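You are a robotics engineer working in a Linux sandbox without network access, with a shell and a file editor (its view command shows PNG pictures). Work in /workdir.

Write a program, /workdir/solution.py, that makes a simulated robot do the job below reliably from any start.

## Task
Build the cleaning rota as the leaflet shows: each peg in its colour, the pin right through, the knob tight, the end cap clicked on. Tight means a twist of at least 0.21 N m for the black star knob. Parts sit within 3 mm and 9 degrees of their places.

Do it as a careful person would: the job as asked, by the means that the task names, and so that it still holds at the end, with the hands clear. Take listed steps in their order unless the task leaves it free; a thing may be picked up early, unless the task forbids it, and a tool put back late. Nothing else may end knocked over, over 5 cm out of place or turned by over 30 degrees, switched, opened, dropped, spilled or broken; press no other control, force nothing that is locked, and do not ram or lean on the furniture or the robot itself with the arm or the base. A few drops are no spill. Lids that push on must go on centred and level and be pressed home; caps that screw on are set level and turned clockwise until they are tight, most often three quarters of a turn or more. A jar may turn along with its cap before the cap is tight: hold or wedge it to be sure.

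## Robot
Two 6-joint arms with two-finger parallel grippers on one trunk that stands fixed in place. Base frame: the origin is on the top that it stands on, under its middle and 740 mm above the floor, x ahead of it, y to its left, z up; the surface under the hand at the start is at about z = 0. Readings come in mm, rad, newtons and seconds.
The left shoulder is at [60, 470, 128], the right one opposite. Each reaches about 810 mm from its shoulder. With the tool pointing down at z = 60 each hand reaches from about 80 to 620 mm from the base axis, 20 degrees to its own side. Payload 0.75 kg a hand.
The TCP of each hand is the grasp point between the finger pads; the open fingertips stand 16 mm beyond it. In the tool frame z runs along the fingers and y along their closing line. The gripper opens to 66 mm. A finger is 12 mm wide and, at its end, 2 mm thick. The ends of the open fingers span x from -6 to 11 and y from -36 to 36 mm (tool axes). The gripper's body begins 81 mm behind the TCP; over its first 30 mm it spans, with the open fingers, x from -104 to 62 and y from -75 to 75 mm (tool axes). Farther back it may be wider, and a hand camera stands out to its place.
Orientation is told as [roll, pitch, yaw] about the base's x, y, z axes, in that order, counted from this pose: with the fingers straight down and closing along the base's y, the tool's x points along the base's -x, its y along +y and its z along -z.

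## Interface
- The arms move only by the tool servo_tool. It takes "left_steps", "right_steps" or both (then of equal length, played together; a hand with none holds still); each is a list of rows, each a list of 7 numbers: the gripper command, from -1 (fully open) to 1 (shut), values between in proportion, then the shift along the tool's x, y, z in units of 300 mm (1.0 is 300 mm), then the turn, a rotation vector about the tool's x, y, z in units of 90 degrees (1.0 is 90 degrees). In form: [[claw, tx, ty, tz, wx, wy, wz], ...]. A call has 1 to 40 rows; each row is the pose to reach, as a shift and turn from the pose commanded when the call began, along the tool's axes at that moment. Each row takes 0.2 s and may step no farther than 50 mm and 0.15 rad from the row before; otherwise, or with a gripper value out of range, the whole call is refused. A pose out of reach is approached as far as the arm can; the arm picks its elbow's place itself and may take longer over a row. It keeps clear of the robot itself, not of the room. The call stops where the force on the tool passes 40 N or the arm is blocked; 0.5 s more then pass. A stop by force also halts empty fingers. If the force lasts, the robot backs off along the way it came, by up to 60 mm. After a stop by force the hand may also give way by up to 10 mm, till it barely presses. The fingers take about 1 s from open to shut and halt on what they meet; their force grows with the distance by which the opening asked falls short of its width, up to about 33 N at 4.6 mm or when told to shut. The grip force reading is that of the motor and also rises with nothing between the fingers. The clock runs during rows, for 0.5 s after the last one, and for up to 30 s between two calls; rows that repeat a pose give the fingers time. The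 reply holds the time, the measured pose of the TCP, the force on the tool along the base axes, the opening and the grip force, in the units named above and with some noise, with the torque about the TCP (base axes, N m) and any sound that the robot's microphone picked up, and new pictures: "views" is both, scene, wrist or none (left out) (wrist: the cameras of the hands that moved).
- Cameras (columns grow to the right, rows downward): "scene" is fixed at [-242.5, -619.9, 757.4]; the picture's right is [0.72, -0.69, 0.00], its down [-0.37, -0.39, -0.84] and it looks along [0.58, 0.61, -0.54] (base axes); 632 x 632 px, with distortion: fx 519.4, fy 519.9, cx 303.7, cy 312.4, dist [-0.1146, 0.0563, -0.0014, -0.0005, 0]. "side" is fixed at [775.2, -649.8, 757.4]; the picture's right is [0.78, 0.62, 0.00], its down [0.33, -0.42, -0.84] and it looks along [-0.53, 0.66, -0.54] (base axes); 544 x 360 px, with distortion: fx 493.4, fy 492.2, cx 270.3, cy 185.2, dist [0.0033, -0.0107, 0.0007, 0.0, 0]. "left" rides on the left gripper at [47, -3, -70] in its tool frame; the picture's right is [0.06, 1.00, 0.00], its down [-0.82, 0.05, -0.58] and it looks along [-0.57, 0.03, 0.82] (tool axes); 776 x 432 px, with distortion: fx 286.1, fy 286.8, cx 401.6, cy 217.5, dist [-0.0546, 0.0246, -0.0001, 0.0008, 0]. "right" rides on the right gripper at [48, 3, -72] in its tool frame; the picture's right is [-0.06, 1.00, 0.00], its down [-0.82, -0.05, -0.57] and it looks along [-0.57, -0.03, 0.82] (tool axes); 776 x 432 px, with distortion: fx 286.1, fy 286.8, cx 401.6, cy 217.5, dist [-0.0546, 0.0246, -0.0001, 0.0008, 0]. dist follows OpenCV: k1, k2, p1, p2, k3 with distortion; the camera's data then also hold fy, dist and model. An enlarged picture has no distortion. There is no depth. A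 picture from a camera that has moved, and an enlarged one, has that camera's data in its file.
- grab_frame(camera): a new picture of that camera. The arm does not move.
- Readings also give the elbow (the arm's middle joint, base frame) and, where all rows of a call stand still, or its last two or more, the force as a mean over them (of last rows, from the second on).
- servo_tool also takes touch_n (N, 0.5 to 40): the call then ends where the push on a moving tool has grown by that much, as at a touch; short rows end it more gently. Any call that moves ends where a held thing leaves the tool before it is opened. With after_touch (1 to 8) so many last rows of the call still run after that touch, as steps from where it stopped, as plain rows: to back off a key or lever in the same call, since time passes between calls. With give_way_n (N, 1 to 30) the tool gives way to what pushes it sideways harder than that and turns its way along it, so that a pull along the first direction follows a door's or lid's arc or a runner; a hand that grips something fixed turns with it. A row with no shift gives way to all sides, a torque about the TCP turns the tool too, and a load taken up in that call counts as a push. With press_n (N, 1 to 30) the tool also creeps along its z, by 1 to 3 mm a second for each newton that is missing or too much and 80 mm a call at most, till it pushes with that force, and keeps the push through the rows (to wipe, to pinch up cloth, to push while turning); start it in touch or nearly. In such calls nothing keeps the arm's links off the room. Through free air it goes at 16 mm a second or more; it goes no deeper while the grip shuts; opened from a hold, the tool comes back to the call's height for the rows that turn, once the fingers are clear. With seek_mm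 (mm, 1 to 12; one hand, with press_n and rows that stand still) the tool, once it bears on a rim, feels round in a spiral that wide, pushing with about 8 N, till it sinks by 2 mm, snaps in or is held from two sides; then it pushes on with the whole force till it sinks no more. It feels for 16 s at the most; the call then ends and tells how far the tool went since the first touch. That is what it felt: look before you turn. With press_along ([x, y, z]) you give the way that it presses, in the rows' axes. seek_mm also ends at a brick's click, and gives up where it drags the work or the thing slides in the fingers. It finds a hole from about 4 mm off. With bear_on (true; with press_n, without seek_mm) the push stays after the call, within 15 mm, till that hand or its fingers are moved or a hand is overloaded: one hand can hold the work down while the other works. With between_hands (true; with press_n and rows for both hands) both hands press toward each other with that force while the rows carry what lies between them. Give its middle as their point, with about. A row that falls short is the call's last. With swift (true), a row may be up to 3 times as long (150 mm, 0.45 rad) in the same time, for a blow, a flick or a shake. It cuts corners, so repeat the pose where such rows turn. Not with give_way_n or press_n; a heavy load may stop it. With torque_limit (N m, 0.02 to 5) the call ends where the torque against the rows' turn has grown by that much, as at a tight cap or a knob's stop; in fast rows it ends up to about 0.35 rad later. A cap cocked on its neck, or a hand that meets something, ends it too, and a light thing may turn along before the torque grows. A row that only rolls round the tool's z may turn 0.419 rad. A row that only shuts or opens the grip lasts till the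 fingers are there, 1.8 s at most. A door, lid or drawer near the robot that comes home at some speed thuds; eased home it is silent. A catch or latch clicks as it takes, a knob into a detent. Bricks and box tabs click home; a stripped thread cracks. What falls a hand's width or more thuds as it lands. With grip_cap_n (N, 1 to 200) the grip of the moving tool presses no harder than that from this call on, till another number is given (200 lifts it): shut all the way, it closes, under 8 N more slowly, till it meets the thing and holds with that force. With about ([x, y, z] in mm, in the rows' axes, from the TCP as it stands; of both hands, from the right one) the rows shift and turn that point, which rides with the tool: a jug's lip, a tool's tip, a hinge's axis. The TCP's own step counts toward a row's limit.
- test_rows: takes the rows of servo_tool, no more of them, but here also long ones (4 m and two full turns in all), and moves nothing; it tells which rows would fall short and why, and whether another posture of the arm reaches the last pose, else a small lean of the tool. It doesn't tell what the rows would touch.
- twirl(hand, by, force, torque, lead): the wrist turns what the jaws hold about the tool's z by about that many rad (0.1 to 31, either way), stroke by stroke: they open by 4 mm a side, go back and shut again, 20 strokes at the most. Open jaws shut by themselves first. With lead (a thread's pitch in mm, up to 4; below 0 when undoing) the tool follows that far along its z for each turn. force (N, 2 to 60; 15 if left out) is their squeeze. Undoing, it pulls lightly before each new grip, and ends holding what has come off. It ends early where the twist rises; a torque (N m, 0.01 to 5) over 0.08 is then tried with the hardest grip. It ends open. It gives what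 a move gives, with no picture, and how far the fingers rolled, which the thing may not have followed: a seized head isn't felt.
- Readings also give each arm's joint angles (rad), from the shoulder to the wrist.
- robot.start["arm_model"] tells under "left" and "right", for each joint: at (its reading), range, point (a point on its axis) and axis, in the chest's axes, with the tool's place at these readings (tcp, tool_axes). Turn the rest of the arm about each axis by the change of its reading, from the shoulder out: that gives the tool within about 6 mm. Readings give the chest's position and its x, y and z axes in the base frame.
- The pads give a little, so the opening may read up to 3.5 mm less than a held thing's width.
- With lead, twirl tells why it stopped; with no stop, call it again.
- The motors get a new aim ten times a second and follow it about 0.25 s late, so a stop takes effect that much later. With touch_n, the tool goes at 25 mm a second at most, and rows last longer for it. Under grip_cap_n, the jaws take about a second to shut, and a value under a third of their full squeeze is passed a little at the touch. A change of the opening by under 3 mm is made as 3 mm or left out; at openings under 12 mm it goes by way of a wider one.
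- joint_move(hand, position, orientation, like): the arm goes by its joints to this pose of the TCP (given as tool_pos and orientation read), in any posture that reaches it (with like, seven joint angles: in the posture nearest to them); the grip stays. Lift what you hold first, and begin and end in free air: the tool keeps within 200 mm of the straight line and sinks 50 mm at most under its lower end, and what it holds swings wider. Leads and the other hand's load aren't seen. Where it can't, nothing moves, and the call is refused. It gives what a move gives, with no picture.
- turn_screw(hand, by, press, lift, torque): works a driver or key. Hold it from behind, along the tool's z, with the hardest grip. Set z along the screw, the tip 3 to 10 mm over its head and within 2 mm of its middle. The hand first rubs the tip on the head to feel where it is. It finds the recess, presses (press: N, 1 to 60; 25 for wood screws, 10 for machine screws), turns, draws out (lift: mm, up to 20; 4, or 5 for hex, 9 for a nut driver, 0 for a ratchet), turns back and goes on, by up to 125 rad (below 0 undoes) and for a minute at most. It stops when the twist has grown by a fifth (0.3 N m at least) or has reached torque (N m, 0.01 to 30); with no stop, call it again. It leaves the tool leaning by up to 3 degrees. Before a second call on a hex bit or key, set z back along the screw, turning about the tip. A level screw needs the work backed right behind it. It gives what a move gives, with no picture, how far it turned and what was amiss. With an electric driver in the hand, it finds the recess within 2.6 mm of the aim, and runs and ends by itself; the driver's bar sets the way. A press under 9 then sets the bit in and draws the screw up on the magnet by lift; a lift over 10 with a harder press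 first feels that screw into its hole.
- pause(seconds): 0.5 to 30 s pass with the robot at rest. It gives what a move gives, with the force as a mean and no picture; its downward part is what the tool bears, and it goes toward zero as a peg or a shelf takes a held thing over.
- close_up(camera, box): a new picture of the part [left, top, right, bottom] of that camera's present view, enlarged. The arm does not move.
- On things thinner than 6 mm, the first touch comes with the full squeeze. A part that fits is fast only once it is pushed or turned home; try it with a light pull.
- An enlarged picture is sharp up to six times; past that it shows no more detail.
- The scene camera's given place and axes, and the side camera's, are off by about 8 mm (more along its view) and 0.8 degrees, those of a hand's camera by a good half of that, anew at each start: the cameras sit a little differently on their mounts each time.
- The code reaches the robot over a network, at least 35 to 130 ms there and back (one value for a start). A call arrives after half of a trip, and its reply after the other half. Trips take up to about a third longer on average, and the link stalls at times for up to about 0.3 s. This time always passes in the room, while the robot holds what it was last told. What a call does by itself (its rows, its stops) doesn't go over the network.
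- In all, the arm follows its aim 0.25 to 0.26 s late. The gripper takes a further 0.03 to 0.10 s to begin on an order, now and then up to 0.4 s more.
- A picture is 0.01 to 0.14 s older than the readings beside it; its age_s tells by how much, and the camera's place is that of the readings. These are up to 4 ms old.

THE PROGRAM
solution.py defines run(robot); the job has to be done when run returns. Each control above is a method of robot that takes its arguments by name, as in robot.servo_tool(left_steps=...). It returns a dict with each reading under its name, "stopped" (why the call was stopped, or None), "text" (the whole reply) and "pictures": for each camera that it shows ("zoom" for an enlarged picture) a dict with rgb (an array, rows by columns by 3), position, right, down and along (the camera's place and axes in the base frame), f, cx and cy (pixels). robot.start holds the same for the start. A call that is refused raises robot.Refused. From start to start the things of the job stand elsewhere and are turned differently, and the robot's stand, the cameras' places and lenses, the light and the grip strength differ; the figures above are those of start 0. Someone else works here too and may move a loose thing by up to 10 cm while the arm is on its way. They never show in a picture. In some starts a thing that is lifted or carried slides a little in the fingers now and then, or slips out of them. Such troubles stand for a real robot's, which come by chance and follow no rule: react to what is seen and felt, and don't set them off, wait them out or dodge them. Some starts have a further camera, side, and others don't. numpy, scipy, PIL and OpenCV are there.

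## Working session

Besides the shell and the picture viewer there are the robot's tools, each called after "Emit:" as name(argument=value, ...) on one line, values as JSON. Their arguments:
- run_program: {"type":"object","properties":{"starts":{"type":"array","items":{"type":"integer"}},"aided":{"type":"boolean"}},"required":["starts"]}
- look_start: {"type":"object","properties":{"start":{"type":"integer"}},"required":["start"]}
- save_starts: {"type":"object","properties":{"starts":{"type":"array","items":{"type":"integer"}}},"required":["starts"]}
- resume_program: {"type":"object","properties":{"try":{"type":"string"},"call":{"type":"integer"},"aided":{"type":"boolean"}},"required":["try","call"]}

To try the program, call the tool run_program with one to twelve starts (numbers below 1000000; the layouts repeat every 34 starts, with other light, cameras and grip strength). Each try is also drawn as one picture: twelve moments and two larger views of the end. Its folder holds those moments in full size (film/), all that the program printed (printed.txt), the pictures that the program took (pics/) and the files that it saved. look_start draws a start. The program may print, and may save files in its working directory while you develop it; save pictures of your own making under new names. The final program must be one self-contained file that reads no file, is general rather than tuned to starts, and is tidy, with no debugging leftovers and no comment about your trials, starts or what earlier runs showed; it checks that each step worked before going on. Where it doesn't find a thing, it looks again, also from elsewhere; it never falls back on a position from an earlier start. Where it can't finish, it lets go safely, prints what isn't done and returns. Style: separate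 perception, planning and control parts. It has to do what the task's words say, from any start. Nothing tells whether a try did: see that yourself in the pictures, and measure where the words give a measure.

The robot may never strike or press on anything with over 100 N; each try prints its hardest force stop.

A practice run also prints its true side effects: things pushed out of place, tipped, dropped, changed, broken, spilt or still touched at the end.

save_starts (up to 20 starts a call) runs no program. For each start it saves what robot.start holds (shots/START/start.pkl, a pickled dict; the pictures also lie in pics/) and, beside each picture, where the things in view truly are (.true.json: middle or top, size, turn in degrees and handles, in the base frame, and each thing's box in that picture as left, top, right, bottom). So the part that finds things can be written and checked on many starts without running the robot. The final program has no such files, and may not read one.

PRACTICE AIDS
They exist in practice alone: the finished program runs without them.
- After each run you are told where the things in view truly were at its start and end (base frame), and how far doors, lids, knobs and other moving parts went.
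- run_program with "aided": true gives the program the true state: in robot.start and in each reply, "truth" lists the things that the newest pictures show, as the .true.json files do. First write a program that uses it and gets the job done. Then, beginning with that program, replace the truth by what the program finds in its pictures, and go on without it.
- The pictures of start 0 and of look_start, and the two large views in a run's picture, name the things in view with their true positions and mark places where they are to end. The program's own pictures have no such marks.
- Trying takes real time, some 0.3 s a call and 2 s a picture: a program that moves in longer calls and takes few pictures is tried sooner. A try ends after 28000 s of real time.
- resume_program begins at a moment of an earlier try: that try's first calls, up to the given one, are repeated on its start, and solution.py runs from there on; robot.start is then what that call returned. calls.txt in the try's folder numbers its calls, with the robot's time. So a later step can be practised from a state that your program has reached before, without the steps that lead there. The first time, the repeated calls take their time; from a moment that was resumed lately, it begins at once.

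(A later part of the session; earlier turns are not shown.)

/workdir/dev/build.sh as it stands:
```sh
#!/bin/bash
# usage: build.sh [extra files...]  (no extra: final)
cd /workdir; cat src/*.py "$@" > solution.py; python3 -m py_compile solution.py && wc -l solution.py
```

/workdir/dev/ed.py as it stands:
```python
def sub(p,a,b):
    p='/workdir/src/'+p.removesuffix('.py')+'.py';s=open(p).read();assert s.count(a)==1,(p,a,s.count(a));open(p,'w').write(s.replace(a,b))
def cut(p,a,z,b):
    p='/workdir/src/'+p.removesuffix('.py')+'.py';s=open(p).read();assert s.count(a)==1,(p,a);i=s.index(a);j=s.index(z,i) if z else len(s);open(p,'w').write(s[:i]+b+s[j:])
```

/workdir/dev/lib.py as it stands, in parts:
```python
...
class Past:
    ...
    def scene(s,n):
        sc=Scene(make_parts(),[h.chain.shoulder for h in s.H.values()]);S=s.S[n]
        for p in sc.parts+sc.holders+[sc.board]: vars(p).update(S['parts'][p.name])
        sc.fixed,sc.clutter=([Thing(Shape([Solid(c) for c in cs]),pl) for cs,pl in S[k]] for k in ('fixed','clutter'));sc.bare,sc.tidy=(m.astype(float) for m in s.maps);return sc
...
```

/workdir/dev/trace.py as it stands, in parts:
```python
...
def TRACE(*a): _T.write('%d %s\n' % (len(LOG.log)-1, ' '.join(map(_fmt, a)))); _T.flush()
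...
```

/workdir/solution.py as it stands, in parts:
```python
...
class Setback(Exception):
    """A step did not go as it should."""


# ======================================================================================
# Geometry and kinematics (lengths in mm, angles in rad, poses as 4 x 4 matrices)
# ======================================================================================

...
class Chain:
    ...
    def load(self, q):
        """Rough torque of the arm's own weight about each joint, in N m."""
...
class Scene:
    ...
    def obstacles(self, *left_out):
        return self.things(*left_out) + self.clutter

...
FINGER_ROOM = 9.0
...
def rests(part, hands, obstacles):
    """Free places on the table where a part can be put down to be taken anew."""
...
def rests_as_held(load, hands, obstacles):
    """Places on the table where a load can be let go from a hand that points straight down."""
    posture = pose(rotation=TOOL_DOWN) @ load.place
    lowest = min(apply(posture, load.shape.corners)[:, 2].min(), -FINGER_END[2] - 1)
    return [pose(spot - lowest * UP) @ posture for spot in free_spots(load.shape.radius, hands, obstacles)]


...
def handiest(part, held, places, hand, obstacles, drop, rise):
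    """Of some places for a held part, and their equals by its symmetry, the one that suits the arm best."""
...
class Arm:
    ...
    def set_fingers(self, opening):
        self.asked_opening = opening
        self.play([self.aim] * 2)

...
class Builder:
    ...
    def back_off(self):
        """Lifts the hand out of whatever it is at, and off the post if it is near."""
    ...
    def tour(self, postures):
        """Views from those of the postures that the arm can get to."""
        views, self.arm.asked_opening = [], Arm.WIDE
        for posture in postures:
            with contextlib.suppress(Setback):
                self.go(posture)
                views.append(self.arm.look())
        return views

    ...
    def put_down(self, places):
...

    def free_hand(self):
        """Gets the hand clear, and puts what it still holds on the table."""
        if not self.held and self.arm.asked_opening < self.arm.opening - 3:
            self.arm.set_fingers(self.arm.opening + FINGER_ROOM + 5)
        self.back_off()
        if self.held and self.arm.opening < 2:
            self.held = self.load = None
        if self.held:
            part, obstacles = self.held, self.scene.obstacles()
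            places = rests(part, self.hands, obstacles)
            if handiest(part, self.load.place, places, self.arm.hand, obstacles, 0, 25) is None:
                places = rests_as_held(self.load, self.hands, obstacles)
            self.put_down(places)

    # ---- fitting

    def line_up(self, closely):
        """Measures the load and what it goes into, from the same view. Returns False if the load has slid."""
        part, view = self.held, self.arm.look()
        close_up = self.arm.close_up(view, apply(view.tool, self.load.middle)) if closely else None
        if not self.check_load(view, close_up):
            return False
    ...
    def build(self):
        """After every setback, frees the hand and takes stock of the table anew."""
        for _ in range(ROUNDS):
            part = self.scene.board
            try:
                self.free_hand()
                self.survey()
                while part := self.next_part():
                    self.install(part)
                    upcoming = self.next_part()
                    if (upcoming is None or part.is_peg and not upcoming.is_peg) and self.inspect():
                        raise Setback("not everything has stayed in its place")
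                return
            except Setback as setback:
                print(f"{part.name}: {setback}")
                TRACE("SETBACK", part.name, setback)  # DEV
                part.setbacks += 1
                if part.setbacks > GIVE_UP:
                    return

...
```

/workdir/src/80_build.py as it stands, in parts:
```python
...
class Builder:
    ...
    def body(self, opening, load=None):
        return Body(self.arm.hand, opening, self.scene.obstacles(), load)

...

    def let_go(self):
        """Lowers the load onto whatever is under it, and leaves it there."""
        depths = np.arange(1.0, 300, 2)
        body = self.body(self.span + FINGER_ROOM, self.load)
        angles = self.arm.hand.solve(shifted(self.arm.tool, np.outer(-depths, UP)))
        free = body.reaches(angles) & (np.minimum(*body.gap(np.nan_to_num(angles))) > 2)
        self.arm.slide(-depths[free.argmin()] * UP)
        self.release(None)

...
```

```bash
cd /workdir/dev; cat > e_.py <<'E'
from ed import *
cut('80_build','''    def free_hand(self):''','''    def let_go(self):''','''    def free_hand(self):
        """Gets the hand clear, and puts what it still holds on the table."""
        if not self.held and self.arm.asked_opening < self.arm.opening - 3:
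            self.arm.set_fingers(self.arm.opening + FINGER_ROOM + 5)
        for way in (self.put_aside, self.put_aside, self.let_go):
            self.back_off()
            if not self.held or self.arm.opening < 2:
                self.held = self.load = None
                return
            with contextlib.suppress(*TROUBLES):
                way()
        if self.held:
            raise Setback("the hand cannot be freed")

    def put_aside(self):
        places = rests(self.held, self.hands, self.scene.obstacles())
        if not places or handiest(self.held, self.load.place, places, self.body(self.span + FINGER_ROOM), 0, 25) is None:
            places = rests_as_held(self.load, self.hands, self.scene.obstacles())
        self.put_down(places)

''')
sub('00_head','''    """A step did not go as it should."""
''','''    """A step did not go as it should."""


# A picture that shows too little can also make a computation fail.
TROUBLES = (Setback, ArithmeticError, IndexError, ValueError, cv2.error)
''')
sub('80_build','''            except Setback as setback:
                print(f"{part.name}: {setback}")
                TRACE("SETBACK", part.name, setback)  # DEV
''','''            except TROUBLES as setback:
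                print(f"{part.name}: {setback}")
                TRACE("SETBACK", part.name, setback, "" if isinstance(setback, Setback) else "CRASH " + _tb.format_exc())  # DEV
''')
sub('80_build','''            with contextlib.suppress(Setback):
                step()''','''            with contextlib.suppress(*TROUBLES):
                step()''')
E
python3 e_.py; cd ..; bash dev/build.sh dev/trace.py dev/xlib.py; python3 -m pyflakes solution.py 2>/dev/null | head; rm -rf /tmp/src038; cp -r src /tmp/src038; df -h /workdir | tail -1
```

```text
2124 solution.py
/dev/vda        252G  7.6G   74G  10% /
```

Emit:
run_program(starts=[11,16,18,19,20,22,29], aided=true)

```text
start 11: the program ran to its end; ended at 1682 s after 897 calls; force stops 0; side effects: none; picture: runs/038_start11/film.png
truly, at the start (base frame, mm): rota board middle [311.0, 345.0, 55.0], turned -92.0 degrees; flat spacer middle [213.0, 130.0, 4.0], turned 37.0 degrees; rota disc middle [183.0, 649.0, 14.0], turned -109.0 degrees; red room peg middle [321.0, 72.0, 26.0], turned -90.0 degrees; orange room peg middle [369.0, 118.0, 26.0], turned -90.0 degrees; yellow room peg middle [265.0, 157.0, 20.0], turned -86.0 degrees; green room peg middle [230.0, 13.0, 20.0], turned -169.0 degrees; blue room peg middle [369.0, 72.0, 26.0], turned -90.0 degrees; purple room peg middle [321.0, 118.0, 26.0], turned -90.0 degrees; black room peg middle [369.0, 164.0, 26.0], turned -90.0 degrees; white room peg middle [387.0, -78.0, 20.0], turned 69.0 degrees; red pointer middle [547.0, 631.0, 4.0], turned -82.0 degrees; lock pin middle [595.0, 75.0, 7.0], turned -153.0 degrees; tall collar middle [69.0, 242.0, 10.0], turned 176.0 degrees; title plate middle [460.0, 129.0, 31.0], turned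 -87.0 degrees; black star knob middle [154.0, 117.0, 8.0], turned 160.0 degrees
truly, at the end (base frame, mm): rota board middle [311.0, 346.0, 55.0], turned -92.0 degrees; flat spacer middle [302.0, 346.0, 22.0], turned 130.0 degrees; rota disc middle [302.0, 346.0, 40.0], turned -92.0 degrees; red room peg middle [354.0, 322.0, 41.0], turned -81.0 degrees; orange room peg middle [323.0, 292.0, 42.0], turned -102.0 degrees; yellow room peg middle [278.0, 293.0, 42.0], turned -102.0 degrees; green room peg middle [248.0, 326.0, 42.0], turned -160.0 degrees; blue room peg middle [189.0, 490.0, 11.0], turned -18.0 degrees; purple room peg middle [282.0, 400.0, 42.0], turned -73.0 degrees; black room peg middle [327.0, 398.0, 42.0], turned -108.0 degrees; white room peg middle [357.0, 366.0, 41.0], turned 99.0 degrees; red pointer middle [277.0, 346.0, 56.0], turned -90.0 degrees; lock pin middle [269.0, 346.0, 48.0], turned -58.0 degrees; tall collar middle [69.0, 242.0, 10.0], turned 176.0 degrees; title plate middle [460.0, 129.0, 31.0], turned -87.0 degrees; black star knob middle [154.0, 117.0, 8.0], turned 160.0 degrees
purple peg: it is not in its place, or has jolted others out of theirs
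blue peg: the fingers cannot get at it
blue peg: the fingers cannot get at it
blue peg: there is no free way
blue peg: there is no free way
Not done: blue peg, collar, knob, cap, plate

start 16: the program ran to its end; ended at 2067 s after 1207 calls; force stops 0; side effects: none; picture: runs/038_start16/film.png
truly, at the start (base frame, mm): rota board middle [333.0, 83.0, 55.0], turned -86.0 degrees; flat spacer middle [172.0, -287.0, 4.0], turned 1.0 degrees; rota disc middle [229.0, 331.0, 14.0], turned -4.0 degrees; red room peg middle [268.0, -206.0, 10.0], turned 86.0 degrees; orange room peg middle [369.0, -132.0, 26.0], turned -90.0 degrees; yellow room peg middle [179.0, -75.0, 20.0], turned 93.0 degrees; green room peg middle [293.0, -295.0, 20.0], turned -49.0 degrees; blue room peg middle [415.0, -180.0, 11.0], turned -73.0 degrees; purple room peg middle [321.0, -132.0, 26.0], turned -90.0 degrees; black room peg middle [369.0, -86.0, 26.0], turned -90.0 degrees; white room peg middle [347.0, -292.0, 20.0], turned -66.0 degrees; red pointer middle [482.0, 368.0, 4.0], turned 50.0 degrees; lock pin middle [520.0, -330.0, 7.0], turned -101.0 degrees; tall collar middle [91.0, 114.0, 10.0], turned -72.0 degrees; title plate middle [460.0, -115.0, 31.0], turned -86.0 degrees; black star knob middle [164.0, -141.0, 8.0], turned -34.0 degrees
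truly, at the end (base frame, mm): rota board middle [334.0, 82.0, 55.0], turned -86.0 degrees; flat spacer middle [324.0, 82.0, 22.0], turned 36.0 degrees; rota disc middle [323.0, 81.0, 40.0], turned -85.0 degrees; red room peg middle [379.0, 63.0, 41.0], turned 3.0 degrees; orange room peg middle [351.0, 29.0, 41.0], turned -52.0 degrees; yellow room peg middle [270.0, -2.0, 29.0], turned -66.0 degrees; green room peg middle [272.0, 54.0, 42.0], turned 111.0 degrees; blue room peg middle [267.0, 100.0, 47.0], turned 10.0 degrees; purple room peg middle [321.0, -132.0, 26.0], turned -90.0 degrees; black room peg middle [346.0, 65.0, 49.0], turned -173.0 degrees; white room peg middle [375.0, 108.0, 42.0], turned 77.0 degrees; red pointer middle [300.0, 77.0, 57.0], turned -79.0 degrees; lock pin middle [291.0, 76.0, 48.0], turned 63.0 degrees; tall collar middle [91.0, 114.0, 10.0], turned -72.0 degrees; title plate middle [460.0, -115.0, 31.0], turned -86.0 degrees; black star knob middle [164.0, -141.0, 8.0], turned -34.0 degrees
red peg: it is not where it was
orange peg: it is not in its place, or has jolted others out of theirs
green peg: something lies where it was to be put
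black peg: it is not where it was
blue peg: it is not in its place, or has jolted others out of theirs
Not done: orange peg, yellow peg, blue peg, purple peg, black peg, collar, knob, cap, plate

start 18: the program ran to its end; ended at 368 s after 205 calls; force stops 0; side effects: none; picture: runs/038_start18/film.png
truly, at the start (base frame, mm): rota board middle [271.0, 202.0, 55.0], turned 100.0 degrees; flat spacer middle [224.0, -120.0, 4.0], turned 177.0 degrees; rota disc middle [250.0, 471.0, 14.0], turned 13.0 degrees; red room peg middle [209.0, -40.0, 20.0], turned -63.0 degrees; orange room peg middle [369.0, -82.0, 26.0], turned -90.0 degrees; yellow room peg middle [200.0, 7.0, 20.0], turned 94.0 degrees; green room peg middle [226.0, -256.0, 20.0], turned 89.0 degrees; blue room peg middle [369.0, -128.0, 26.0], turned -90.0 degrees; purple room peg middle [263.0, 26.0, 20.0], turned 113.0 degrees; black room peg middle [369.0, -36.0, 26.0], turned -90.0 degrees; white room peg middle [365.0, -234.0, 20.0], turned -152.0 degrees; red pointer middle [435.0, 474.0, 4.0], turned 34.0 degrees; lock pin middle [434.0, -223.0, 7.0], turned 174.0 degrees; tall collar middle [310.0, -275.0, 10.0], turned -165.0 degrees; title plate middle [477.0, -43.0, 31.0], turned -103.0 degrees; black star knob middle [87.0, -112.0, 8.0], turned -87.0 degrees
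truly, at the end (base frame, mm): rota board middle [271.0, 202.0, 55.0], turned 100.0 degrees; flat spacer middle [281.0, 204.0, 22.0], turned -125.0 degrees; rota disc middle [280.0, 204.0, 40.0], turned 100.0 degrees; red room peg middle [209.0, -40.0, 20.0], turned -63.0 degrees; orange room peg middle [369.0, -82.0, 26.0], turned -90.0 degrees; yellow room peg middle [200.0, 7.0, 20.0], turned 94.0 degrees; green room peg middle [226.0, -256.0, 20.0], turned 89.0 degrees; blue room peg middle [369.0, -128.0, 26.0], turned -90.0 degrees; purple room peg middle [263.0, 26.0, 20.0], turned 113.0 degrees; black room peg middle [369.0, -36.0, 26.0], turned -90.0 degrees; white room peg middle [365.0, -234.0, 20.0], turned -152.0 degrees; red pointer middle [305.0, 207.0, 56.0], turned 99.0 degrees; lock pin middle [313.0, 209.0, 48.0], turned 178.0 degrees; tall collar middle [310.0, -275.0, 10.0], turned -165.0 degrees; title plate middle [477.0, -43.0, 31.0], turned -103.0 degrees; black star knob middle [87.0, -112.0, 8.0], turned -87.0 degrees
pin: the pose is out of reach
board: the pose is out of reach
board: the pose is out of reach
board: the pose is out of reach
board: the pose is out of reach
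Not done: pin, red peg, orange peg, yellow peg, green peg, blue peg, purple peg, black peg, white peg, collar, knob, cap, plate

start 19: the program ran to its end; ended at 2080 s after 1117 calls; force stops 0; side effects: none; picture: runs/038_start19/film.png
truly, at the start (base frame, mm): rota board middle [284.0, 166.0, 55.0], turned 102.0 degrees; flat spacer middle [220.0, -158.0, 4.0], turned 123.0 degrees; rota disc middle [258.0, 420.0, 14.0], turned 177.0 degrees; red room peg middle [264.0, -125.0, 10.0], turned -87.0 degrees; orange room peg middle [369.0, -73.0, 26.0], turned -91.0 degrees; yellow room peg middle [323.0, -26.0, 26.0], turned -91.0 degrees; green room peg middle [316.0, -271.0, 20.0], turned -170.0 degrees; blue room peg middle [348.0, -222.0, 10.0], turned -4.0 degrees; purple room peg middle [262.0, -24.0, 11.0], turned 92.0 degrees; black room peg middle [371.0, -27.0, 26.0], turned -91.0 degrees; white room peg middle [518.0, -206.0, 20.0], turned -21.0 degrees; red pointer middle [438.0, 462.0, 4.0], turned -156.0 degrees; lock pin middle [536.0, -139.0, 7.0], turned 70.0 degrees; tall collar middle [193.0, -213.0, 10.0], turned -80.0 degrees; title plate middle [445.0, -76.0, 31.0], turned -79.0 degrees; black star knob middle [131.0, -70.0, 8.0], turned 161.0 degrees
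truly, at the end (base frame, mm): rota board middle [284.0, 166.0, 55.0], turned 102.0 degrees; flat spacer middle [295.0, 168.0, 22.0], turned 8.0 degrees; rota disc middle [294.0, 167.0, 40.0], turned 102.0 degrees; red room peg middle [237.0, 178.0, 42.0], turned 19.0 degrees; orange room peg middle [261.0, 214.0, 42.0], turned -34.0 degrees; yellow room peg middle [419.0, 363.0, 10.0], turned -175.0 degrees; green room peg middle [342.0, 199.0, 42.0], turned 40.0 degrees; blue room peg middle [324.0, 146.0, 49.0], turned -82.0 degrees; purple room peg middle [326.0, 119.0, 41.0], turned -55.0 degrees; black room peg middle [284.0, 110.0, 41.0], turned -2.0 degrees; white room peg middle [246.0, 134.0, 41.0], turned -31.0 degrees; red pointer middle [318.0, 173.0, 56.0], turned 102.0 degrees; lock pin middle [326.0, 174.0, 48.0], turned -110.0 degrees; tall collar middle [193.0, -213.0, 10.0], turned -80.0 degrees; title plate middle [445.0, -76.0, 31.0], turned -79.0 degrees; black star knob middle [131.0, -70.0, 8.0], turned 161.0 degrees
red peg: the arm fell short
blue peg: the arm fell short
purple peg: it is not in its place, or has jolted others out of theirs
blue peg: it is not where it was
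orange peg: it is not in its place, or has jolted others out of theirs
Not done: orange peg, yellow peg, blue peg, collar, knob, cap, plate

start 20: the program ran to its end; ended at 1240 s after 781 calls; force stops 0; side effects: none; picture: runs/038_start20/film.png
truly, at the start (base frame, mm): rota board middle [321.0, 376.0, 55.0], turned -89.0 degrees; flat spacer middle [320.0, -76.0, 4.0], turned -67.0 degrees; rota disc middle [210.0, 653.0, 14.0], turned 31.0 degrees; red room peg middle [280.0, 128.0, 10.0], turned 76.0 degrees; orange room peg middle [369.0, 118.0, 26.0], turned -90.0 degrees; yellow room peg middle [336.0, 217.0, 20.0], turned -66.0 degrees; green room peg middle [269.0, -25.0, 20.0], turned -103.0 degrees; blue room peg middle [369.0, 72.0, 26.0], turned -90.0 degrees; purple room peg middle [321.0, 118.0, 26.0], turned -90.0 degrees; black room peg middle [369.0, 164.0, 26.0], turned -90.0 degrees; white room peg middle [248.0, 45.0, 20.0], turned 15.0 degrees; red pointer middle [378.0, 612.0, 4.0], turned 27.0 degrees; lock pin middle [526.0, 10.0, 7.0], turned 29.0 degrees; tall collar middle [531.0, 134.0, 10.0], turned 147.0 degrees; title plate middle [430.0, 129.0, 31.0], turned -94.0 degrees; black star knob middle [178.0, 92.0, 8.0], turned 28.0 degrees
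truly, at the end (base frame, mm): rota board middle [320.0, 377.0, 55.0], turned -89.0 degrees; flat spacer middle [309.0, 376.0, 22.0], turned 52.0 degrees; rota disc middle [310.0, 376.0, 40.0], turned -90.0 degrees; red room peg middle [364.0, 354.0, 41.0], turned 3.0 degrees; orange room peg middle [332.0, 323.0, 41.0], turned -94.0 degrees; yellow room peg middle [289.0, 323.0, 41.0], turned -70.0 degrees; green room peg middle [257.0, 354.0, 41.0], turned 160.0 degrees; blue room peg middle [257.0, 398.0, 41.0], turned -101.0 degrees; purple room peg middle [288.0, 429.0, 41.0], turned -71.0 degrees; black room peg middle [332.0, 429.0, 41.0], turned -73.0 degrees; white room peg middle [363.0, 399.0, 41.0], turned 56.0 degrees; red pointer middle [285.0, 376.0, 58.0], turned -90.0 degrees; lock pin middle [277.0, 376.0, 48.0], turned -121.0 degrees; tall collar middle [310.0, 376.0, 72.0], turned -50.0 degrees; title plate middle [433.0, 379.0, 41.0], turned -89.0 degrees; black star knob middle [310.0, 376.0, 89.0], turned 44.0 degrees
collar: it is not where it was
The rota is built.

start 22: the program ran to its end; ended at 1458 s after 867 calls; force stops 0; side effects: none; picture: runs/038_start22/film.png
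truly, at the start (base frame, mm): rota board middle [314.0, 160.0, 55.0], turned -78.0 degrees; flat spacer middle [183.0, -13.0, 4.0], turned -86.0 degrees; rota disc middle [336.0, 445.0, 14.0], turned 165.0 degrees; red room peg middle [325.0, -144.0, 26.0], turned -96.0 degrees; orange room peg middle [377.0, -103.0, 26.0], turned -96.0 degrees; yellow room peg middle [261.0, -24.0, 20.0], turned -12.0 degrees; green room peg middle [165.0, -175.0, 20.0], turned -119.0 degrees; blue room peg middle [372.0, -149.0, 26.0], turned -96.0 degrees; purple room peg middle [267.0, -81.0, 20.0], turned 29.0 degrees; black room peg middle [382.0, -58.0, 26.0], turned -96.0 degrees; white room peg middle [482.0, -244.0, 20.0], turned 2.0 degrees; red pointer middle [552.0, 503.0, 4.0], turned -13.0 degrees; lock pin middle [586.0, -89.0, 7.0], turned 165.0 degrees; tall collar middle [434.0, -36.0, 10.0], turned -55.0 degrees; title plate middle [503.0, 10.0, 31.0], turned -89.0 degrees; black star knob middle [87.0, -141.0, 8.0], turned -159.0 degrees
truly, at the end (base frame, mm): rota board middle [311.0, 163.0, 55.0], turned -78.0 degrees; flat spacer middle [301.0, 161.0, 22.0], turned -35.0 degrees; rota disc middle [302.0, 160.0, 40.0], turned -78.0 degrees; red room peg middle [359.0, 151.0, 41.0], turned -33.0 degrees; orange room peg middle [336.0, 112.0, 41.0], turned -70.0 degrees; yellow room peg middle [292.0, 104.0, 41.0], turned -25.0 degrees; green room peg middle [255.0, 127.0, 41.0], turned -170.0 degrees; blue room peg middle [245.0, 170.0, 41.0], turned -63.0 degrees; purple room peg middle [269.0, 207.0, 41.0], turned 16.0 degrees; black room peg middle [312.0, 217.0, 41.0], turned -126.0 degrees; white room peg middle [349.0, 194.0, 41.0], turned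 88.0 degrees; red pointer middle [277.0, 155.0, 58.0], turned -79.0 degrees; lock pin middle [269.0, 153.0, 48.0], turned 166.0 degrees; tall collar middle [302.0, 161.0, 72.0], turned -133.0 degrees; title plate middle [422.0, 186.0, 41.0], turned -78.0 degrees; black star knob middle [302.0, 161.0, 89.0], turned -162.0 degrees
green peg: something lies where it was to be put
The rota is built.

start 29: the program ran to its end; ended at 1402 s after 855 calls; force stops 0; side effects: none; picture: runs/038_start29/film.png
truly, at the start (base frame, mm): rota board middle [335.0, 244.0, 55.0], turned 99.0 degrees; flat spacer middle [164.0, 7.0, 4.0], turned -179.0 degrees; rota disc middle [300.0, 501.0, 14.0], turned 130.0 degrees; red room peg middle [242.0, -77.0, 20.0], turned -163.0 degrees; orange room peg middle [369.0, -32.0, 26.0], turned -90.0 degrees; yellow room peg middle [216.0, 47.0, 20.0], turned 89.0 degrees; green room peg middle [298.0, -185.0, 20.0], turned -80.0 degrees; blue room peg middle [369.0, -78.0, 26.0], turned -90.0 degrees; purple room peg middle [269.0, -29.0, 10.0], turned 85.0 degrees; black room peg middle [319.0, 72.0, 20.0], turned -75.0 degrees; white room peg middle [352.0, -203.0, 20.0], turned 71.0 degrees; red pointer middle [485.0, 463.0, 4.0], turned -100.0 degrees; lock pin middle [506.0, -84.0, 7.0], turned 72.0 degrees; tall collar middle [259.0, -208.0, 10.0], turned 172.0 degrees; title plate middle [475.0, 33.0, 31.0], turned -87.0 degrees; black star knob middle [241.0, -135.0, 8.0], turned -94.0 degrees
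truly, at the end (base frame, mm): rota board middle [332.0, 246.0, 55.0], turned 98.0 degrees; flat spacer middle [341.0, 248.0, 22.0], turned -125.0 degrees; rota disc middle [342.0, 248.0, 40.0], turned 98.0 degrees; red room peg middle [286.0, 262.0, 41.0], turned -121.0 degrees; orange room peg middle [313.0, 297.0, 41.0], turned -27.0 degrees; yellow room peg middle [356.0, 303.0, 41.0], turned 92.0 degrees; green room peg middle [391.0, 277.0, 41.0], turned -106.0 degrees; blue room peg middle [398.0, 233.0, 41.0], turned 87.0 degrees; purple room peg middle [371.0, 198.0, 41.0], turned 77.0 degrees; black room peg middle [328.0, 192.0, 41.0], turned -85.0 degrees; white room peg middle [292.0, 219.0, 41.0], turned -28.0 degrees; red pointer middle [366.0, 251.0, 58.0], turned 98.0 degrees; lock pin middle [375.0, 252.0, 48.0], turned -69.0 degrees; tall collar middle [342.0, 248.0, 72.0], turned 51.0 degrees; title plate middle [220.0, 230.0, 41.0], turned 98.0 degrees; black star knob middle [342.0, 248.0, 89.0], turned -43.0 degrees
disc: stopped in row 8 (left hand): the held thing left the tool; the commanded pose is now the measured one
The rota is built.
```

```bash
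cd /workdir/dev; python3 ev.py 038_start11 038_start16 038_start18 038_start19 038_start20 038_start22 038_start29 | cut -c1-420; python3 t89.py '038*' | cut -c1-170
```

```text
== 038_start11
50 spacer L0 | 88 disc L0 | 123 pointer L-15 | 156 pin L-70> | 177 pin L53 | 209 white L-28 | 252 green L0 | 281 red L0 | 310 blue L0 | 340 black L0 | 381 yellow L0 | 410 orange L0 | 439 purple L0
   461 [l z68 w20] disc(1) 0 1 1 4 3; red(1) 11 16 3 56 85; blue(1) -3 2 23 70 2; black(1) -13 -38 50 136 28; white(1) -1 5 8 34 -2
   462 [l z67 w20] disc(1) -1 0 -1 -4 -3; red(1) 34 17 -19 -9 1; blue(1) -78 13 -47 -26 43; black(1) 20 73 -51 134 143; white(1) -1 -2 -6 28 5
   463 [l z65 w20] disc(1) 1 0 0 2 0; red(1) -8 0 0 -180 0; blue(1) -6 24 -5 169 41
477 SETBACK purple peg it is not in its place, or has jolted others out of thei
538 black L-130> | 559 black L53> | 580 black L0
   607 [l z61 w20] disc(1) 0 0 0 -2 0
611 red L-87> | 632 red L-87> | 652 red L53> | 672 red L0
701 SETBACK blue peg the fingers cannot get at it 
760 SETBACK blue peg the fingers cannot get at it 
819 blue L53>
829 SETBACK blue peg there is no free way 
   830 [l z67 w28] blue(1) 1 1 8 -7 -1
   832 [l z67 w38] blue(1) 21 80 -33 -121 54
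894 blue L-105>
894 SETBACK blue peg there is no free way 
897 END cpu 255 mem 880
== 038_start16
52 spacer R-15 | 92 disc L0 | 127 pointer L0 | 203 pin R53 | 235 white R0> | 257 white L-15 | 288 green R-28 | 318 red R53> | 341 red L-15
344 SETBACK red peg it is not where it was 
407 red R-53> | 428 red L-15 | 460 blue R-87> | 480 blue L53> | 500 blue L0 | 530 black L-15 | 560 yellow L-15 | 591 orange R-28
   625 [r z76 w20] disc(1) 1 0 1 2 3
   626 [r z98 w19] disc(1) 0 -1 -1 2 -3; red(1) 74 74 -3 126 22; yellow(1) -29 -34 -11 16 88; green(1) 7 -19 13 -48 45; blue(1) -3 -8 5 87 79; black(1) 26 -62 20 -80 107; white(1) -4 -3 9 -6 19
   627 [r z95 w19] red(1) 44 32 -26 131 65; yellow(1) -6 7 -1 -180 -1; green(1) 12 -44 -21 -17 62; blue(1) 0 7 -1 4 6; black(1) -24 -18 -16 -65 -20
   656 [r z95 w19] disc(1) 1 0 0 -3 0
   671 [r z71 w19] disc(1) -1 0 1 2 3
   672 [r z94 w19] disc(1) 0 0 -1 -2 -3
703 SETBACK orange peg it is not in its place, or has jolted others out of thei
763 white L-15
   772 [l z106 w20] disc(1) 0 1 0 2 0
   790 [l z65 w20] disc(1) 0 -1 0 -2 0
794 green R105>
808 SETBACK green peg something lies where it was to be put 
   809 [r z64 w20] green(1) 0 1 29 0 0
   810 [r z107 w20] green(1) 20 -135 42 -51 5
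   811 [r z51 w20] green(1) -20 27 -57 -9 -4
   813 [r z36 w20] green(1) -2 2 -14 0 2
   814 [r z29 w20] green(1) 0 -1 -8 0 0
879 green R87> | 899 green R53> | 921 green L0 | 951 red L53> | 971 red L-15 | 1002 blue L-15
   1007 [l z61 w30] disc(1) 0 -1 0 -4 0; red(1) 37 -35 -14 -139 86
   1008 [l z56 w30] disc(1) -1 0 0 6 0; red(1) 4 -98 -20 40 1; green(1) 2 -6 -1 99 -5; black(1) 19 5 0 31 0; pointer(1) 0 -6 1 15 -4; pin(1) 0 -6 0 4 1
1031 black L0
1033 SETBACK black peg it is not where it was 
1095 red R70> | 1115 red R53> | 1136 red L-15
   1151 [l z88 w20] black(1) -6 -1 0 0 0
   1163 [l z67 w20] disc(1) 0 0 0 -2 0
1167 blue L-15
1205 SETBACK blue peg it is not in its place, or has jolted others out of theirs
1207 END cpu 236 mem 600
== 038_start18
50 spacer L-15 | 85 disc L0 | 121 pointer L0 | 154 pin R-133> | 174 pin R53
203 SETBACK pin the pose is out of reach 
203 SETBACK board the pose is out of reach 
203 SETBACK board the pose is out of reach 
203 SETBACK board the pose is out of reach 
203 SETBACK board the pose is out of reach 
205 END cpu 48 mem 471
== 038_start19
50 spacer L28 | 86 disc L0 | 132 pointer L15 | 167 pin R-87> | 188 pin L53 | 221 white R0> | 241 white L0 | 287 green R0> | 307 green L0 | 339 red R53>
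353 STOP the arm fell short
353 SETBACK red peg the arm fell short 
   355 [r z201 w20] red(1) 31 -161 140 -86 43
   356 [r z76 w20] red(1) -179 -4 -119 18 -43
   357 [r z50 w20] red(1) 0 -1 -26 1 0
   360 [r z39 w20] red(1) 1 1 -6 0 1
   361 [r z33 w20] red(1) 0 -1 -6 0 0
427 red R0> | 447 red L0 | 478 blue R87> | 496 blue R53>
507 STOP the arm fell short
507 SETBACK blue peg the arm fell short 
   509 [r z200 w20] blue(1) 30 -163 139 -85 42
   510 [r z77 w20] blue(1) -179 -5 -117 18 -42
   511 [r z52 w20] blue(1) 0 -1 -25 0 0
   513 [r z44 w20] blue(1) -1 4 -7 0 -1
   514 [r z39 w20] blue(1) -1 1 -6 0 0
   515 [r z32 w20] blue(1) 1 1 -8 0 0
579 blue R0> | 599 blue L0 | 629 black L-15 | 658 yellow L0 | 690 orange L-15 | 721 purple R53> | 743 purple L0
   765 [l z68 w20] disc(1) 0 -1 0 2 0; orange(1) -1 -6 15 3 18; yellow(1) -15 -22 8 10 84; green(1) -12 11 13 15 100; blue(1) -5 2 10 -23 18
   766 [l z67 w20] orange(1) 6 -34 -9 95 71; yellow(1) -19 31 -1 -137 6; blue(1) -21 -14 -2 -21 71
782 SETBACK purple peg it is not in its place, or has jolted others out of thei
841 green L70> | 863 green R53> | 885 green L0
   913 [l z60 w20] disc(1) 0 0 0 -2 0
916 yellow L-37 | 950 blue R87>
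952 SETBACK blue peg it is not where it was 
1012 orange L-146>
   1021 [l z93 w38] yellow(1) 115 139 -32 -77 89
1031 orange L-87> | 1053 orange R53> | 1075 orange L0
1115 SETBACK orange peg it is not in its place, or has jolted others out of thei
1117 END cpu 247 mem 891
== 038_start20
50 spacer L-15 | 87 disc L0 | 123 pointer L0 | 169 pin L120> | 190 pin L53 | 223 white L0 | 252 green L0 | 282 red L53> | 302 red L0 | 332 blue L0 | 363 black L0 | 392 yellow L0 | 421 orange L0 | 451 purple L0 | 490 collar L-15
493 SETBACK collar it is not where it was 
554 collar L37 | 585 knob L0
680 STOP stopped in row 19 (left hand): the torque grew by the amount asked; th
690 STOP stopped in row 13 (left hand): the torque grew by the amount asked; th
699 STOP stopped in row 4 (left hand): the torque grew by the amount asked; the
705 cap L0
741 SOUND snap
745 plate L0
781 END cpu 93 mem 382
== 038_start22
50 spacer L0 | 85 disc L0 | 121 pointer L0 | 156 pin R120> | 179 pin L53 | 212 white R0> | 232 white L0 | 263 green R0>
276 SETBACK green peg something lies where it was to be put 
   277 [r z68 w19] green(1) 0 2 15 0 0
   278 [r z66 w19] green(1) 46 -31 -1 -7 -1
   280 [r z52 w19] green(1) 0 -2 -14 0 1
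   282 [r z39 w19] green(1) 1 0 -9 0 0
345 green L0 | 376 red R0> | 396 red L0 | 427 blue R0> | 447 blue L0 | 477 black L-15 | 506 yellow L0 | 536 orange R0> | 556 orange L0 | 587 purple L-15 | 626 collar L28 | 659 knob L-15
   746 [l z99 w27] board(1) -3 3 0 0 0
755 STOP stopped in row 20 (left hand): the torque grew by the amount asked; th
765 STOP stopped in row 5 (left hand): the torque grew by the amount asked; the
774 STOP stopped in row 4 (left hand): the torque grew by the amount asked; the
780 cap L0
826 SOUND snap
830 plate L37
867 END cpu 125 mem 444
== 038_start29
50 spacer L0 | 86 disc L0
96 SOUND thud
96 STOP stopped in row 8 (left hand): the held thing left the tool; the comman
96 SETBACK disc stopped in row 8 (left hand): the held thing left the tool; th
156 disc L0 | 191 pointer L15 | 227 pin R-87> | 247 pin L-45
   275 [l z100 w15] disc(1) 0 0 0 -2 0
   276 [l z91 w15] disc(1) 0 1 0 2 0
281 white R-137> | 303 white L53> | 323 white L0 | 353 green R0> | 373 green L0 | 404 red L-15 | 433 blue L-15 | 463 black L0 | 494 yellow L0 | 524 orange L-15 | 553 purple L53> | 573 purple L0 | 612 collar L37 | 652 knob L-15
   739 [l z102 w27] disc(1) -3 1 0 -1 0
   749 [l z102 w27] board(1) -3 2 0 -1 0
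749 STOP stopped in row 19 (left hand): the torque grew by the amount asked; th
759 STOP stopped in row 4 (left hand): the torque grew by the amount asked; the
768 STOP stopped in row 4 (left hand): the torque grew by the amount asked; the
774 cap L0
813 SOUND snap
817 plate L28
855 END cpu 138 mem 590
038_start11   310 l st0.42 lean 1 q3 -0.0 rate[ 2.5  1.9 -0.1 -4.4] p1 lat 0.33 max 0.46 rad 0.41 z 0.42 
038_start20   332 l st0.42 lean 3 q3 -0.0 rate[ 2.5  1.9 -0.1 -4.3] p1 lat 0.27 max 0.42 rad 0.42 z 0.43 
038_start11   439 l st0.44 lean 2 q3 -0.0 rate[ 2.4  1.8 -0.1 -4.2] p1 lat 0.65 max 1.42 rad 0.44 z 1.59 BOOM
038_start11   252 l st0.45 lean 2 q3 -0.0 rate[ 2.4  1.8 -0.1 -4.2] p1 lat 0.52 max 0.66 rad 0.66 z 0.43 
038_start20   252 l st0.45 lean 3 q3 -0.0 rate[ 2.4  1.8 -0.1 -4.2] p1 lat 0.61 max 0.87 rad 0.62 z 0.54 
038_start20   451 l st0.46 lean 3 q3 -0.0 rate[ 2.3  1.8 -0.1 -4.1] p1 lat 0.36 max 0.72 rad 0.28 z 0.62 
038_start11   209 l st0.48 lean28 q3 -0.6 rate[ 2.5  1.4 -2.3 -3.1] p2 lat 0.42 max 0.64 rad 0.60 z 0.21 
038_start29   524 l st0.49 lean13 q3  0.2 rate[ 2.3  1.6  0.9 -3.8] p1 lat 0.37 max 0.56 rad 0.55 z 0.67 
038_start29   404 l st0.50 lean13 q3  0.2 rate[ 2.3  1.6  0.9 -3.7] p1 lat 0.44 max 0.70 rad 0.65 z 0.29 
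038_start11   340 l st0.51 lean 1 q3 -0.0 rate[ 2.2  1.6 -0.1 -3.8] p2 lat 0.40 max 0.65 rad 0.53 z 0.48 
038_start11   580 l st0.51 lean 1 q3 -0.0 rate[ 2.1  1.6 -0.0 -3.8] p1 lat 0.30 max 0.62 rad 0.20 z 0.53 
038_start20   392 l st0.51 lean 2 q3 -0.0 rate[ 2.1  1.6 -0.1 -3.8] p1 lat 0.40 max 0.62 rad 0.29 z 0.63 
038_start19   690 l st0.51 lean13 q3 -0.2 rate[ 2.2  1.6 -0.6 -3.7] p1 lat 0.32 max 0.50 rad 0.44 z 0.33 
038_start20   363 l st0.52 lean 3 q3 -0.0 rate[ 2.1  1.6 -0.1 -3.7] p1 lat 0.31 max 0.49 rad 0.17 z 0.77 
038_start11   381 l st0.52 lean 2 q3 -0.0 rate[ 2.1  1.6 -0.1 -3.7] p1 lat 0.39 max 0.59 rad 0.33 z 0.37 
038_start22   587 l st0.54 lean14 q3 -0.2 rate[ 2.1  1.5 -0.9 -3.5] p1 lat 0.56 max 0.74 rad 0.30 z 0.54 
038_start19   916 l st0.55 lean34 q3 -0.7 rate[ 2.3  1.1 -1.6 -2.5] p1 lat 0.55 max 0.92 rad 0.47 z 0.84 
038_start11   410 l st0.57 lean 2 q3 -0.0 rate[ 1.9  1.5 -0.1 -3.5] p1 lat 0.55 max 0.80 rad 0.79 z 0.61 
038_start22   477 l st0.57 lean14 q3 -0.2 rate[ 2.0  1.5 -0.8 -3.4] p1 lat 0.32 max 0.60 rad 0.20 z 0.70 
038_start20   421 l st0.57 lean 2 q3 -0.0 rate[ 1.9  1.5 -0.1 -3.5] p1 lat 0.33 max 0.55 rad 0.51 z 0.29 
038_start20   223 l st0.57 lean 3 q3 -0.0 rate[ 1.9  1.5 -0.1 -3.4] p1 lat 0.35 max 0.64 rad 0.38 z 0.31 
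038_start11   672 l st0.59 lean 0 q3 -0.0 rate[ 1.9  1.5 -0.0 -3.4] p1 lat 0.30 max 0.52 rad 0.51 z 0.56 
038_start11   281 l st0.59 lean 1 q3 -0.0 rate[ 1.9  1.5 -0.1 -3.4] p1 lat 0.46 max 0.82 rad 0.81 z 0.41 
038_start19  1075 l st0.60 lean 3 q3  0.0 rate[ 1.8  1.5  0.1 -3.4] p1 lat 0.44 max 0.81 rad 0.76 z 0.67 BOOM
038_start16  1002 l st0.60 lean25 q3  0.0 rate[ 1.9  1.4  0.1 -3.3] p1 lat 0.45 max 0.57 rad 0.51 z 0.28 
038_start20   302 l st0.60 lean 3 q3 -0.0 rate[ 1.8  1.5 -0.0 -3.3] p1 lat 0.41 max 0.66 rad 0.60 z 0.44 
038_start29   323 l st0.61 lean 2 q3 -0.0 rate[ 1.8  1.5 -0.1 -3.3] p1 lat 0.33 max 0.67 rad 0.19 z 0.35 
038_start29   494 l st0.61 lean 3 q3 -0.1 rate[ 1.8  1.5 -0.1 -3.3] p1 lat 0.31 max 0.42 rad 0.38 z 0.46 
038_start19   447 l st0.62 lean 3 q3  0.0 rate[ 1.8  1.5  0.1 -3.3] p1 lat 0.35 max 0.80 rad 0.59 z 0.71 
038_start19   658 l st0.62 lean 4 q3  0.1 rate[ 1.8  1.4  0.1 -3.2] p1 lat 0.33 max 0.50 rad 0.19 z 0.64 
038_start22   447 l st0.63 lean 2 q3  0.0 rate[ 1.7  1.5  0.1 -3.2] p1 lat 0.67 max 0.88 rad 0.79 z 0.51 
038_start16  1167 l st0.66 lean17 q3  0.1 rate[ 1.7  1.4  0.4 -3.1] p1 lat 0.49 max 0.70 rad 0.58 z 0.59 BOOM
038_start29   373 l st0.68 lean 3 q3 -0.0 rate[ 1.6  1.5 -0.1 -3.1] p1 lat 0.38 max 0.67 rad 0.41 z 0.47 
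038_start19   241 l st0.68 lean 3 q3  0.0 rate[ 1.6  1.4  0.1 -3.0] p2 lat 0.43 max 0.79 rad 0.68 z 0.57 
038_start29   463 l st0.68 lean 3 q3 -0.1 rate[ 1.6  1.5 -0.1 -3.0] p1 lat 0.35 max 0.55 rad 0.24 z 0.77 
038_start19   629 l st0.68 lean16 q3  0.3 rate[ 1.6  1.3  0.7 -2.8] p1 lat 0.30 max 0.56 rad 0.49 z 0.82 
038_start19   307 l st0.69 lean 3 q3  0.1 rate[ 1.6  1.4  0.1 -3.0] p1 lat 0.36 max 0.58 rad 0.26 z 0.64 
038_start16   530 l st0.69 lean16 q3  0.3 rate[ 1.6  1.3  0.6 -2.9] p1 lat 0.31 max 0.42 rad 0.42 z 0.51 
038_start19   885 l st0.69 lean 4 q3  0.1 rate[ 1.6  1.4  0.1 -3.0] p1 lat 0.51 max 0.70 rad 0.45 z 0.69 
038_start22   345 l st0.70 lean 2 q3  0.0 rate[ 1.5  1.4  0.1 -3.0] p1 lat 0.36 max 0.50 rad 0.30 z 0.65 
038_start22   232 l st0.70 lean 2 q3  0.0 rate[ 1.5  1.4  0.0 -3.0] p1 lat 0.38 max 0.61 rad 0.27 z 0.34 
038_start29   573 l st0.72 lean 3 q3 -0.1 rate[ 1.5  1.5 -0.1 -2.9] p1 lat 0.45 max 0.72 rad 0.72 z 0.48 
038_start16   500 l st0.73 lean 3 q3 -0.0 rate[ 1.4  1.5 -0.0 -2.9] p1 lat 0.39 max 0.55 rad 0.49 z 0.75 
038_start19   599 l st0.75 lean 3 q3  0.0 rate[ 1.4  1.4  0.1 -2.8] p1 lat 0.43 max 0.64 rad 0.61 z 0.70 
038_start16   763 l st0.75 lean17 q3 -0.2 rate[ 1.4  1.4 -0.5 -2.8] p1 lat 0.94 max 1.52 rad 0.72 z 1.14 
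038_start16   257 l st0.75 lean17 q3 -0.2 rate[ 1.4  1.4 -0.5 -2.7] p1 lat 0.68 max 0.97 rad 0.97 z 0.48 
038_start22   506 l st0.76 lean 1 q3  0.0 rate[ 1.4  1.4  0.0 -2.8] p1 lat 0.59 max 0.71 rad 0.62 z 0.72 
038_start22   396 l st0.76 lean 2 q3  0.0 rate[ 1.4  1.5  0.0 -2.8] p1 lat 0.48 max 0.91 rad 0.64 z 0.63 
038_start19   743 l st0.77 lean 3 q3  0.1 rate[ 1.3  1.5  0.1 -2.8] p1 lat 0.68 max 0.86 rad 0.73 z 0.84 BOOM
038_start16   560 l st0.78 lean17 q3  0.2 rate[ 1.3  1.4  0.4 -2.7] p1 lat 0.57 max 1.18 rad 0.24 z 1.38 
038_start22   556 l st0.78 lean 3 q3  0.0 rate[ 1.3  1.5  0.1 -2.8] p1 lat 0.39 max 0.61 rad 0.58 z 0.78 
038_start16   971 l st0.79 lean18 q3  0.1 rate[ 1.3  1.4  0.2 -2.7] p1 lat 0.30 max 0.44 rad 0.43 z 0.96 
038_start16   428 l st0.79 lean17 q3  0.1 rate[ 1.3  1.4  0.1 -2.7] p1 lat 0.34 max 0.74 rad 0.55 z 0.64 
038_start29   433 l st0.79 lean15 q3  0.1 rate[ 1.3  1.4  0.0 -2.7] p1 lat 0.50 max 0.70 rad 0.69 z 0.53 
038_start16  1136 l st0.79 lean17 q3  0.1 rate[ 1.3  1.4  0.2 -2.7] p1 lat 0.52 max 0.76 rad 0.58 z 0.84 
038_start16   288 r st0.79 lean29 q3  0.1 rate[ 1.4  1.3  0.3 -2.7] p1 lat 0.40 max 0.60 rad 0.41 z 0.60 
038_start16   921 l st0.80 lean 3 q3 -0.0 rate[ 1.2  1.5 -0.0 -2.8] p1 lat 0.41 max 0.60 rad 0.41 z 0.83 
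038_start16   591 r st0.82 lean29 q3  0.2 rate[ 1.3  1.3  0.6 -2.6] p6 lat 1.11 max 2.93 rad 0.87 z 2.79 BOOM
```

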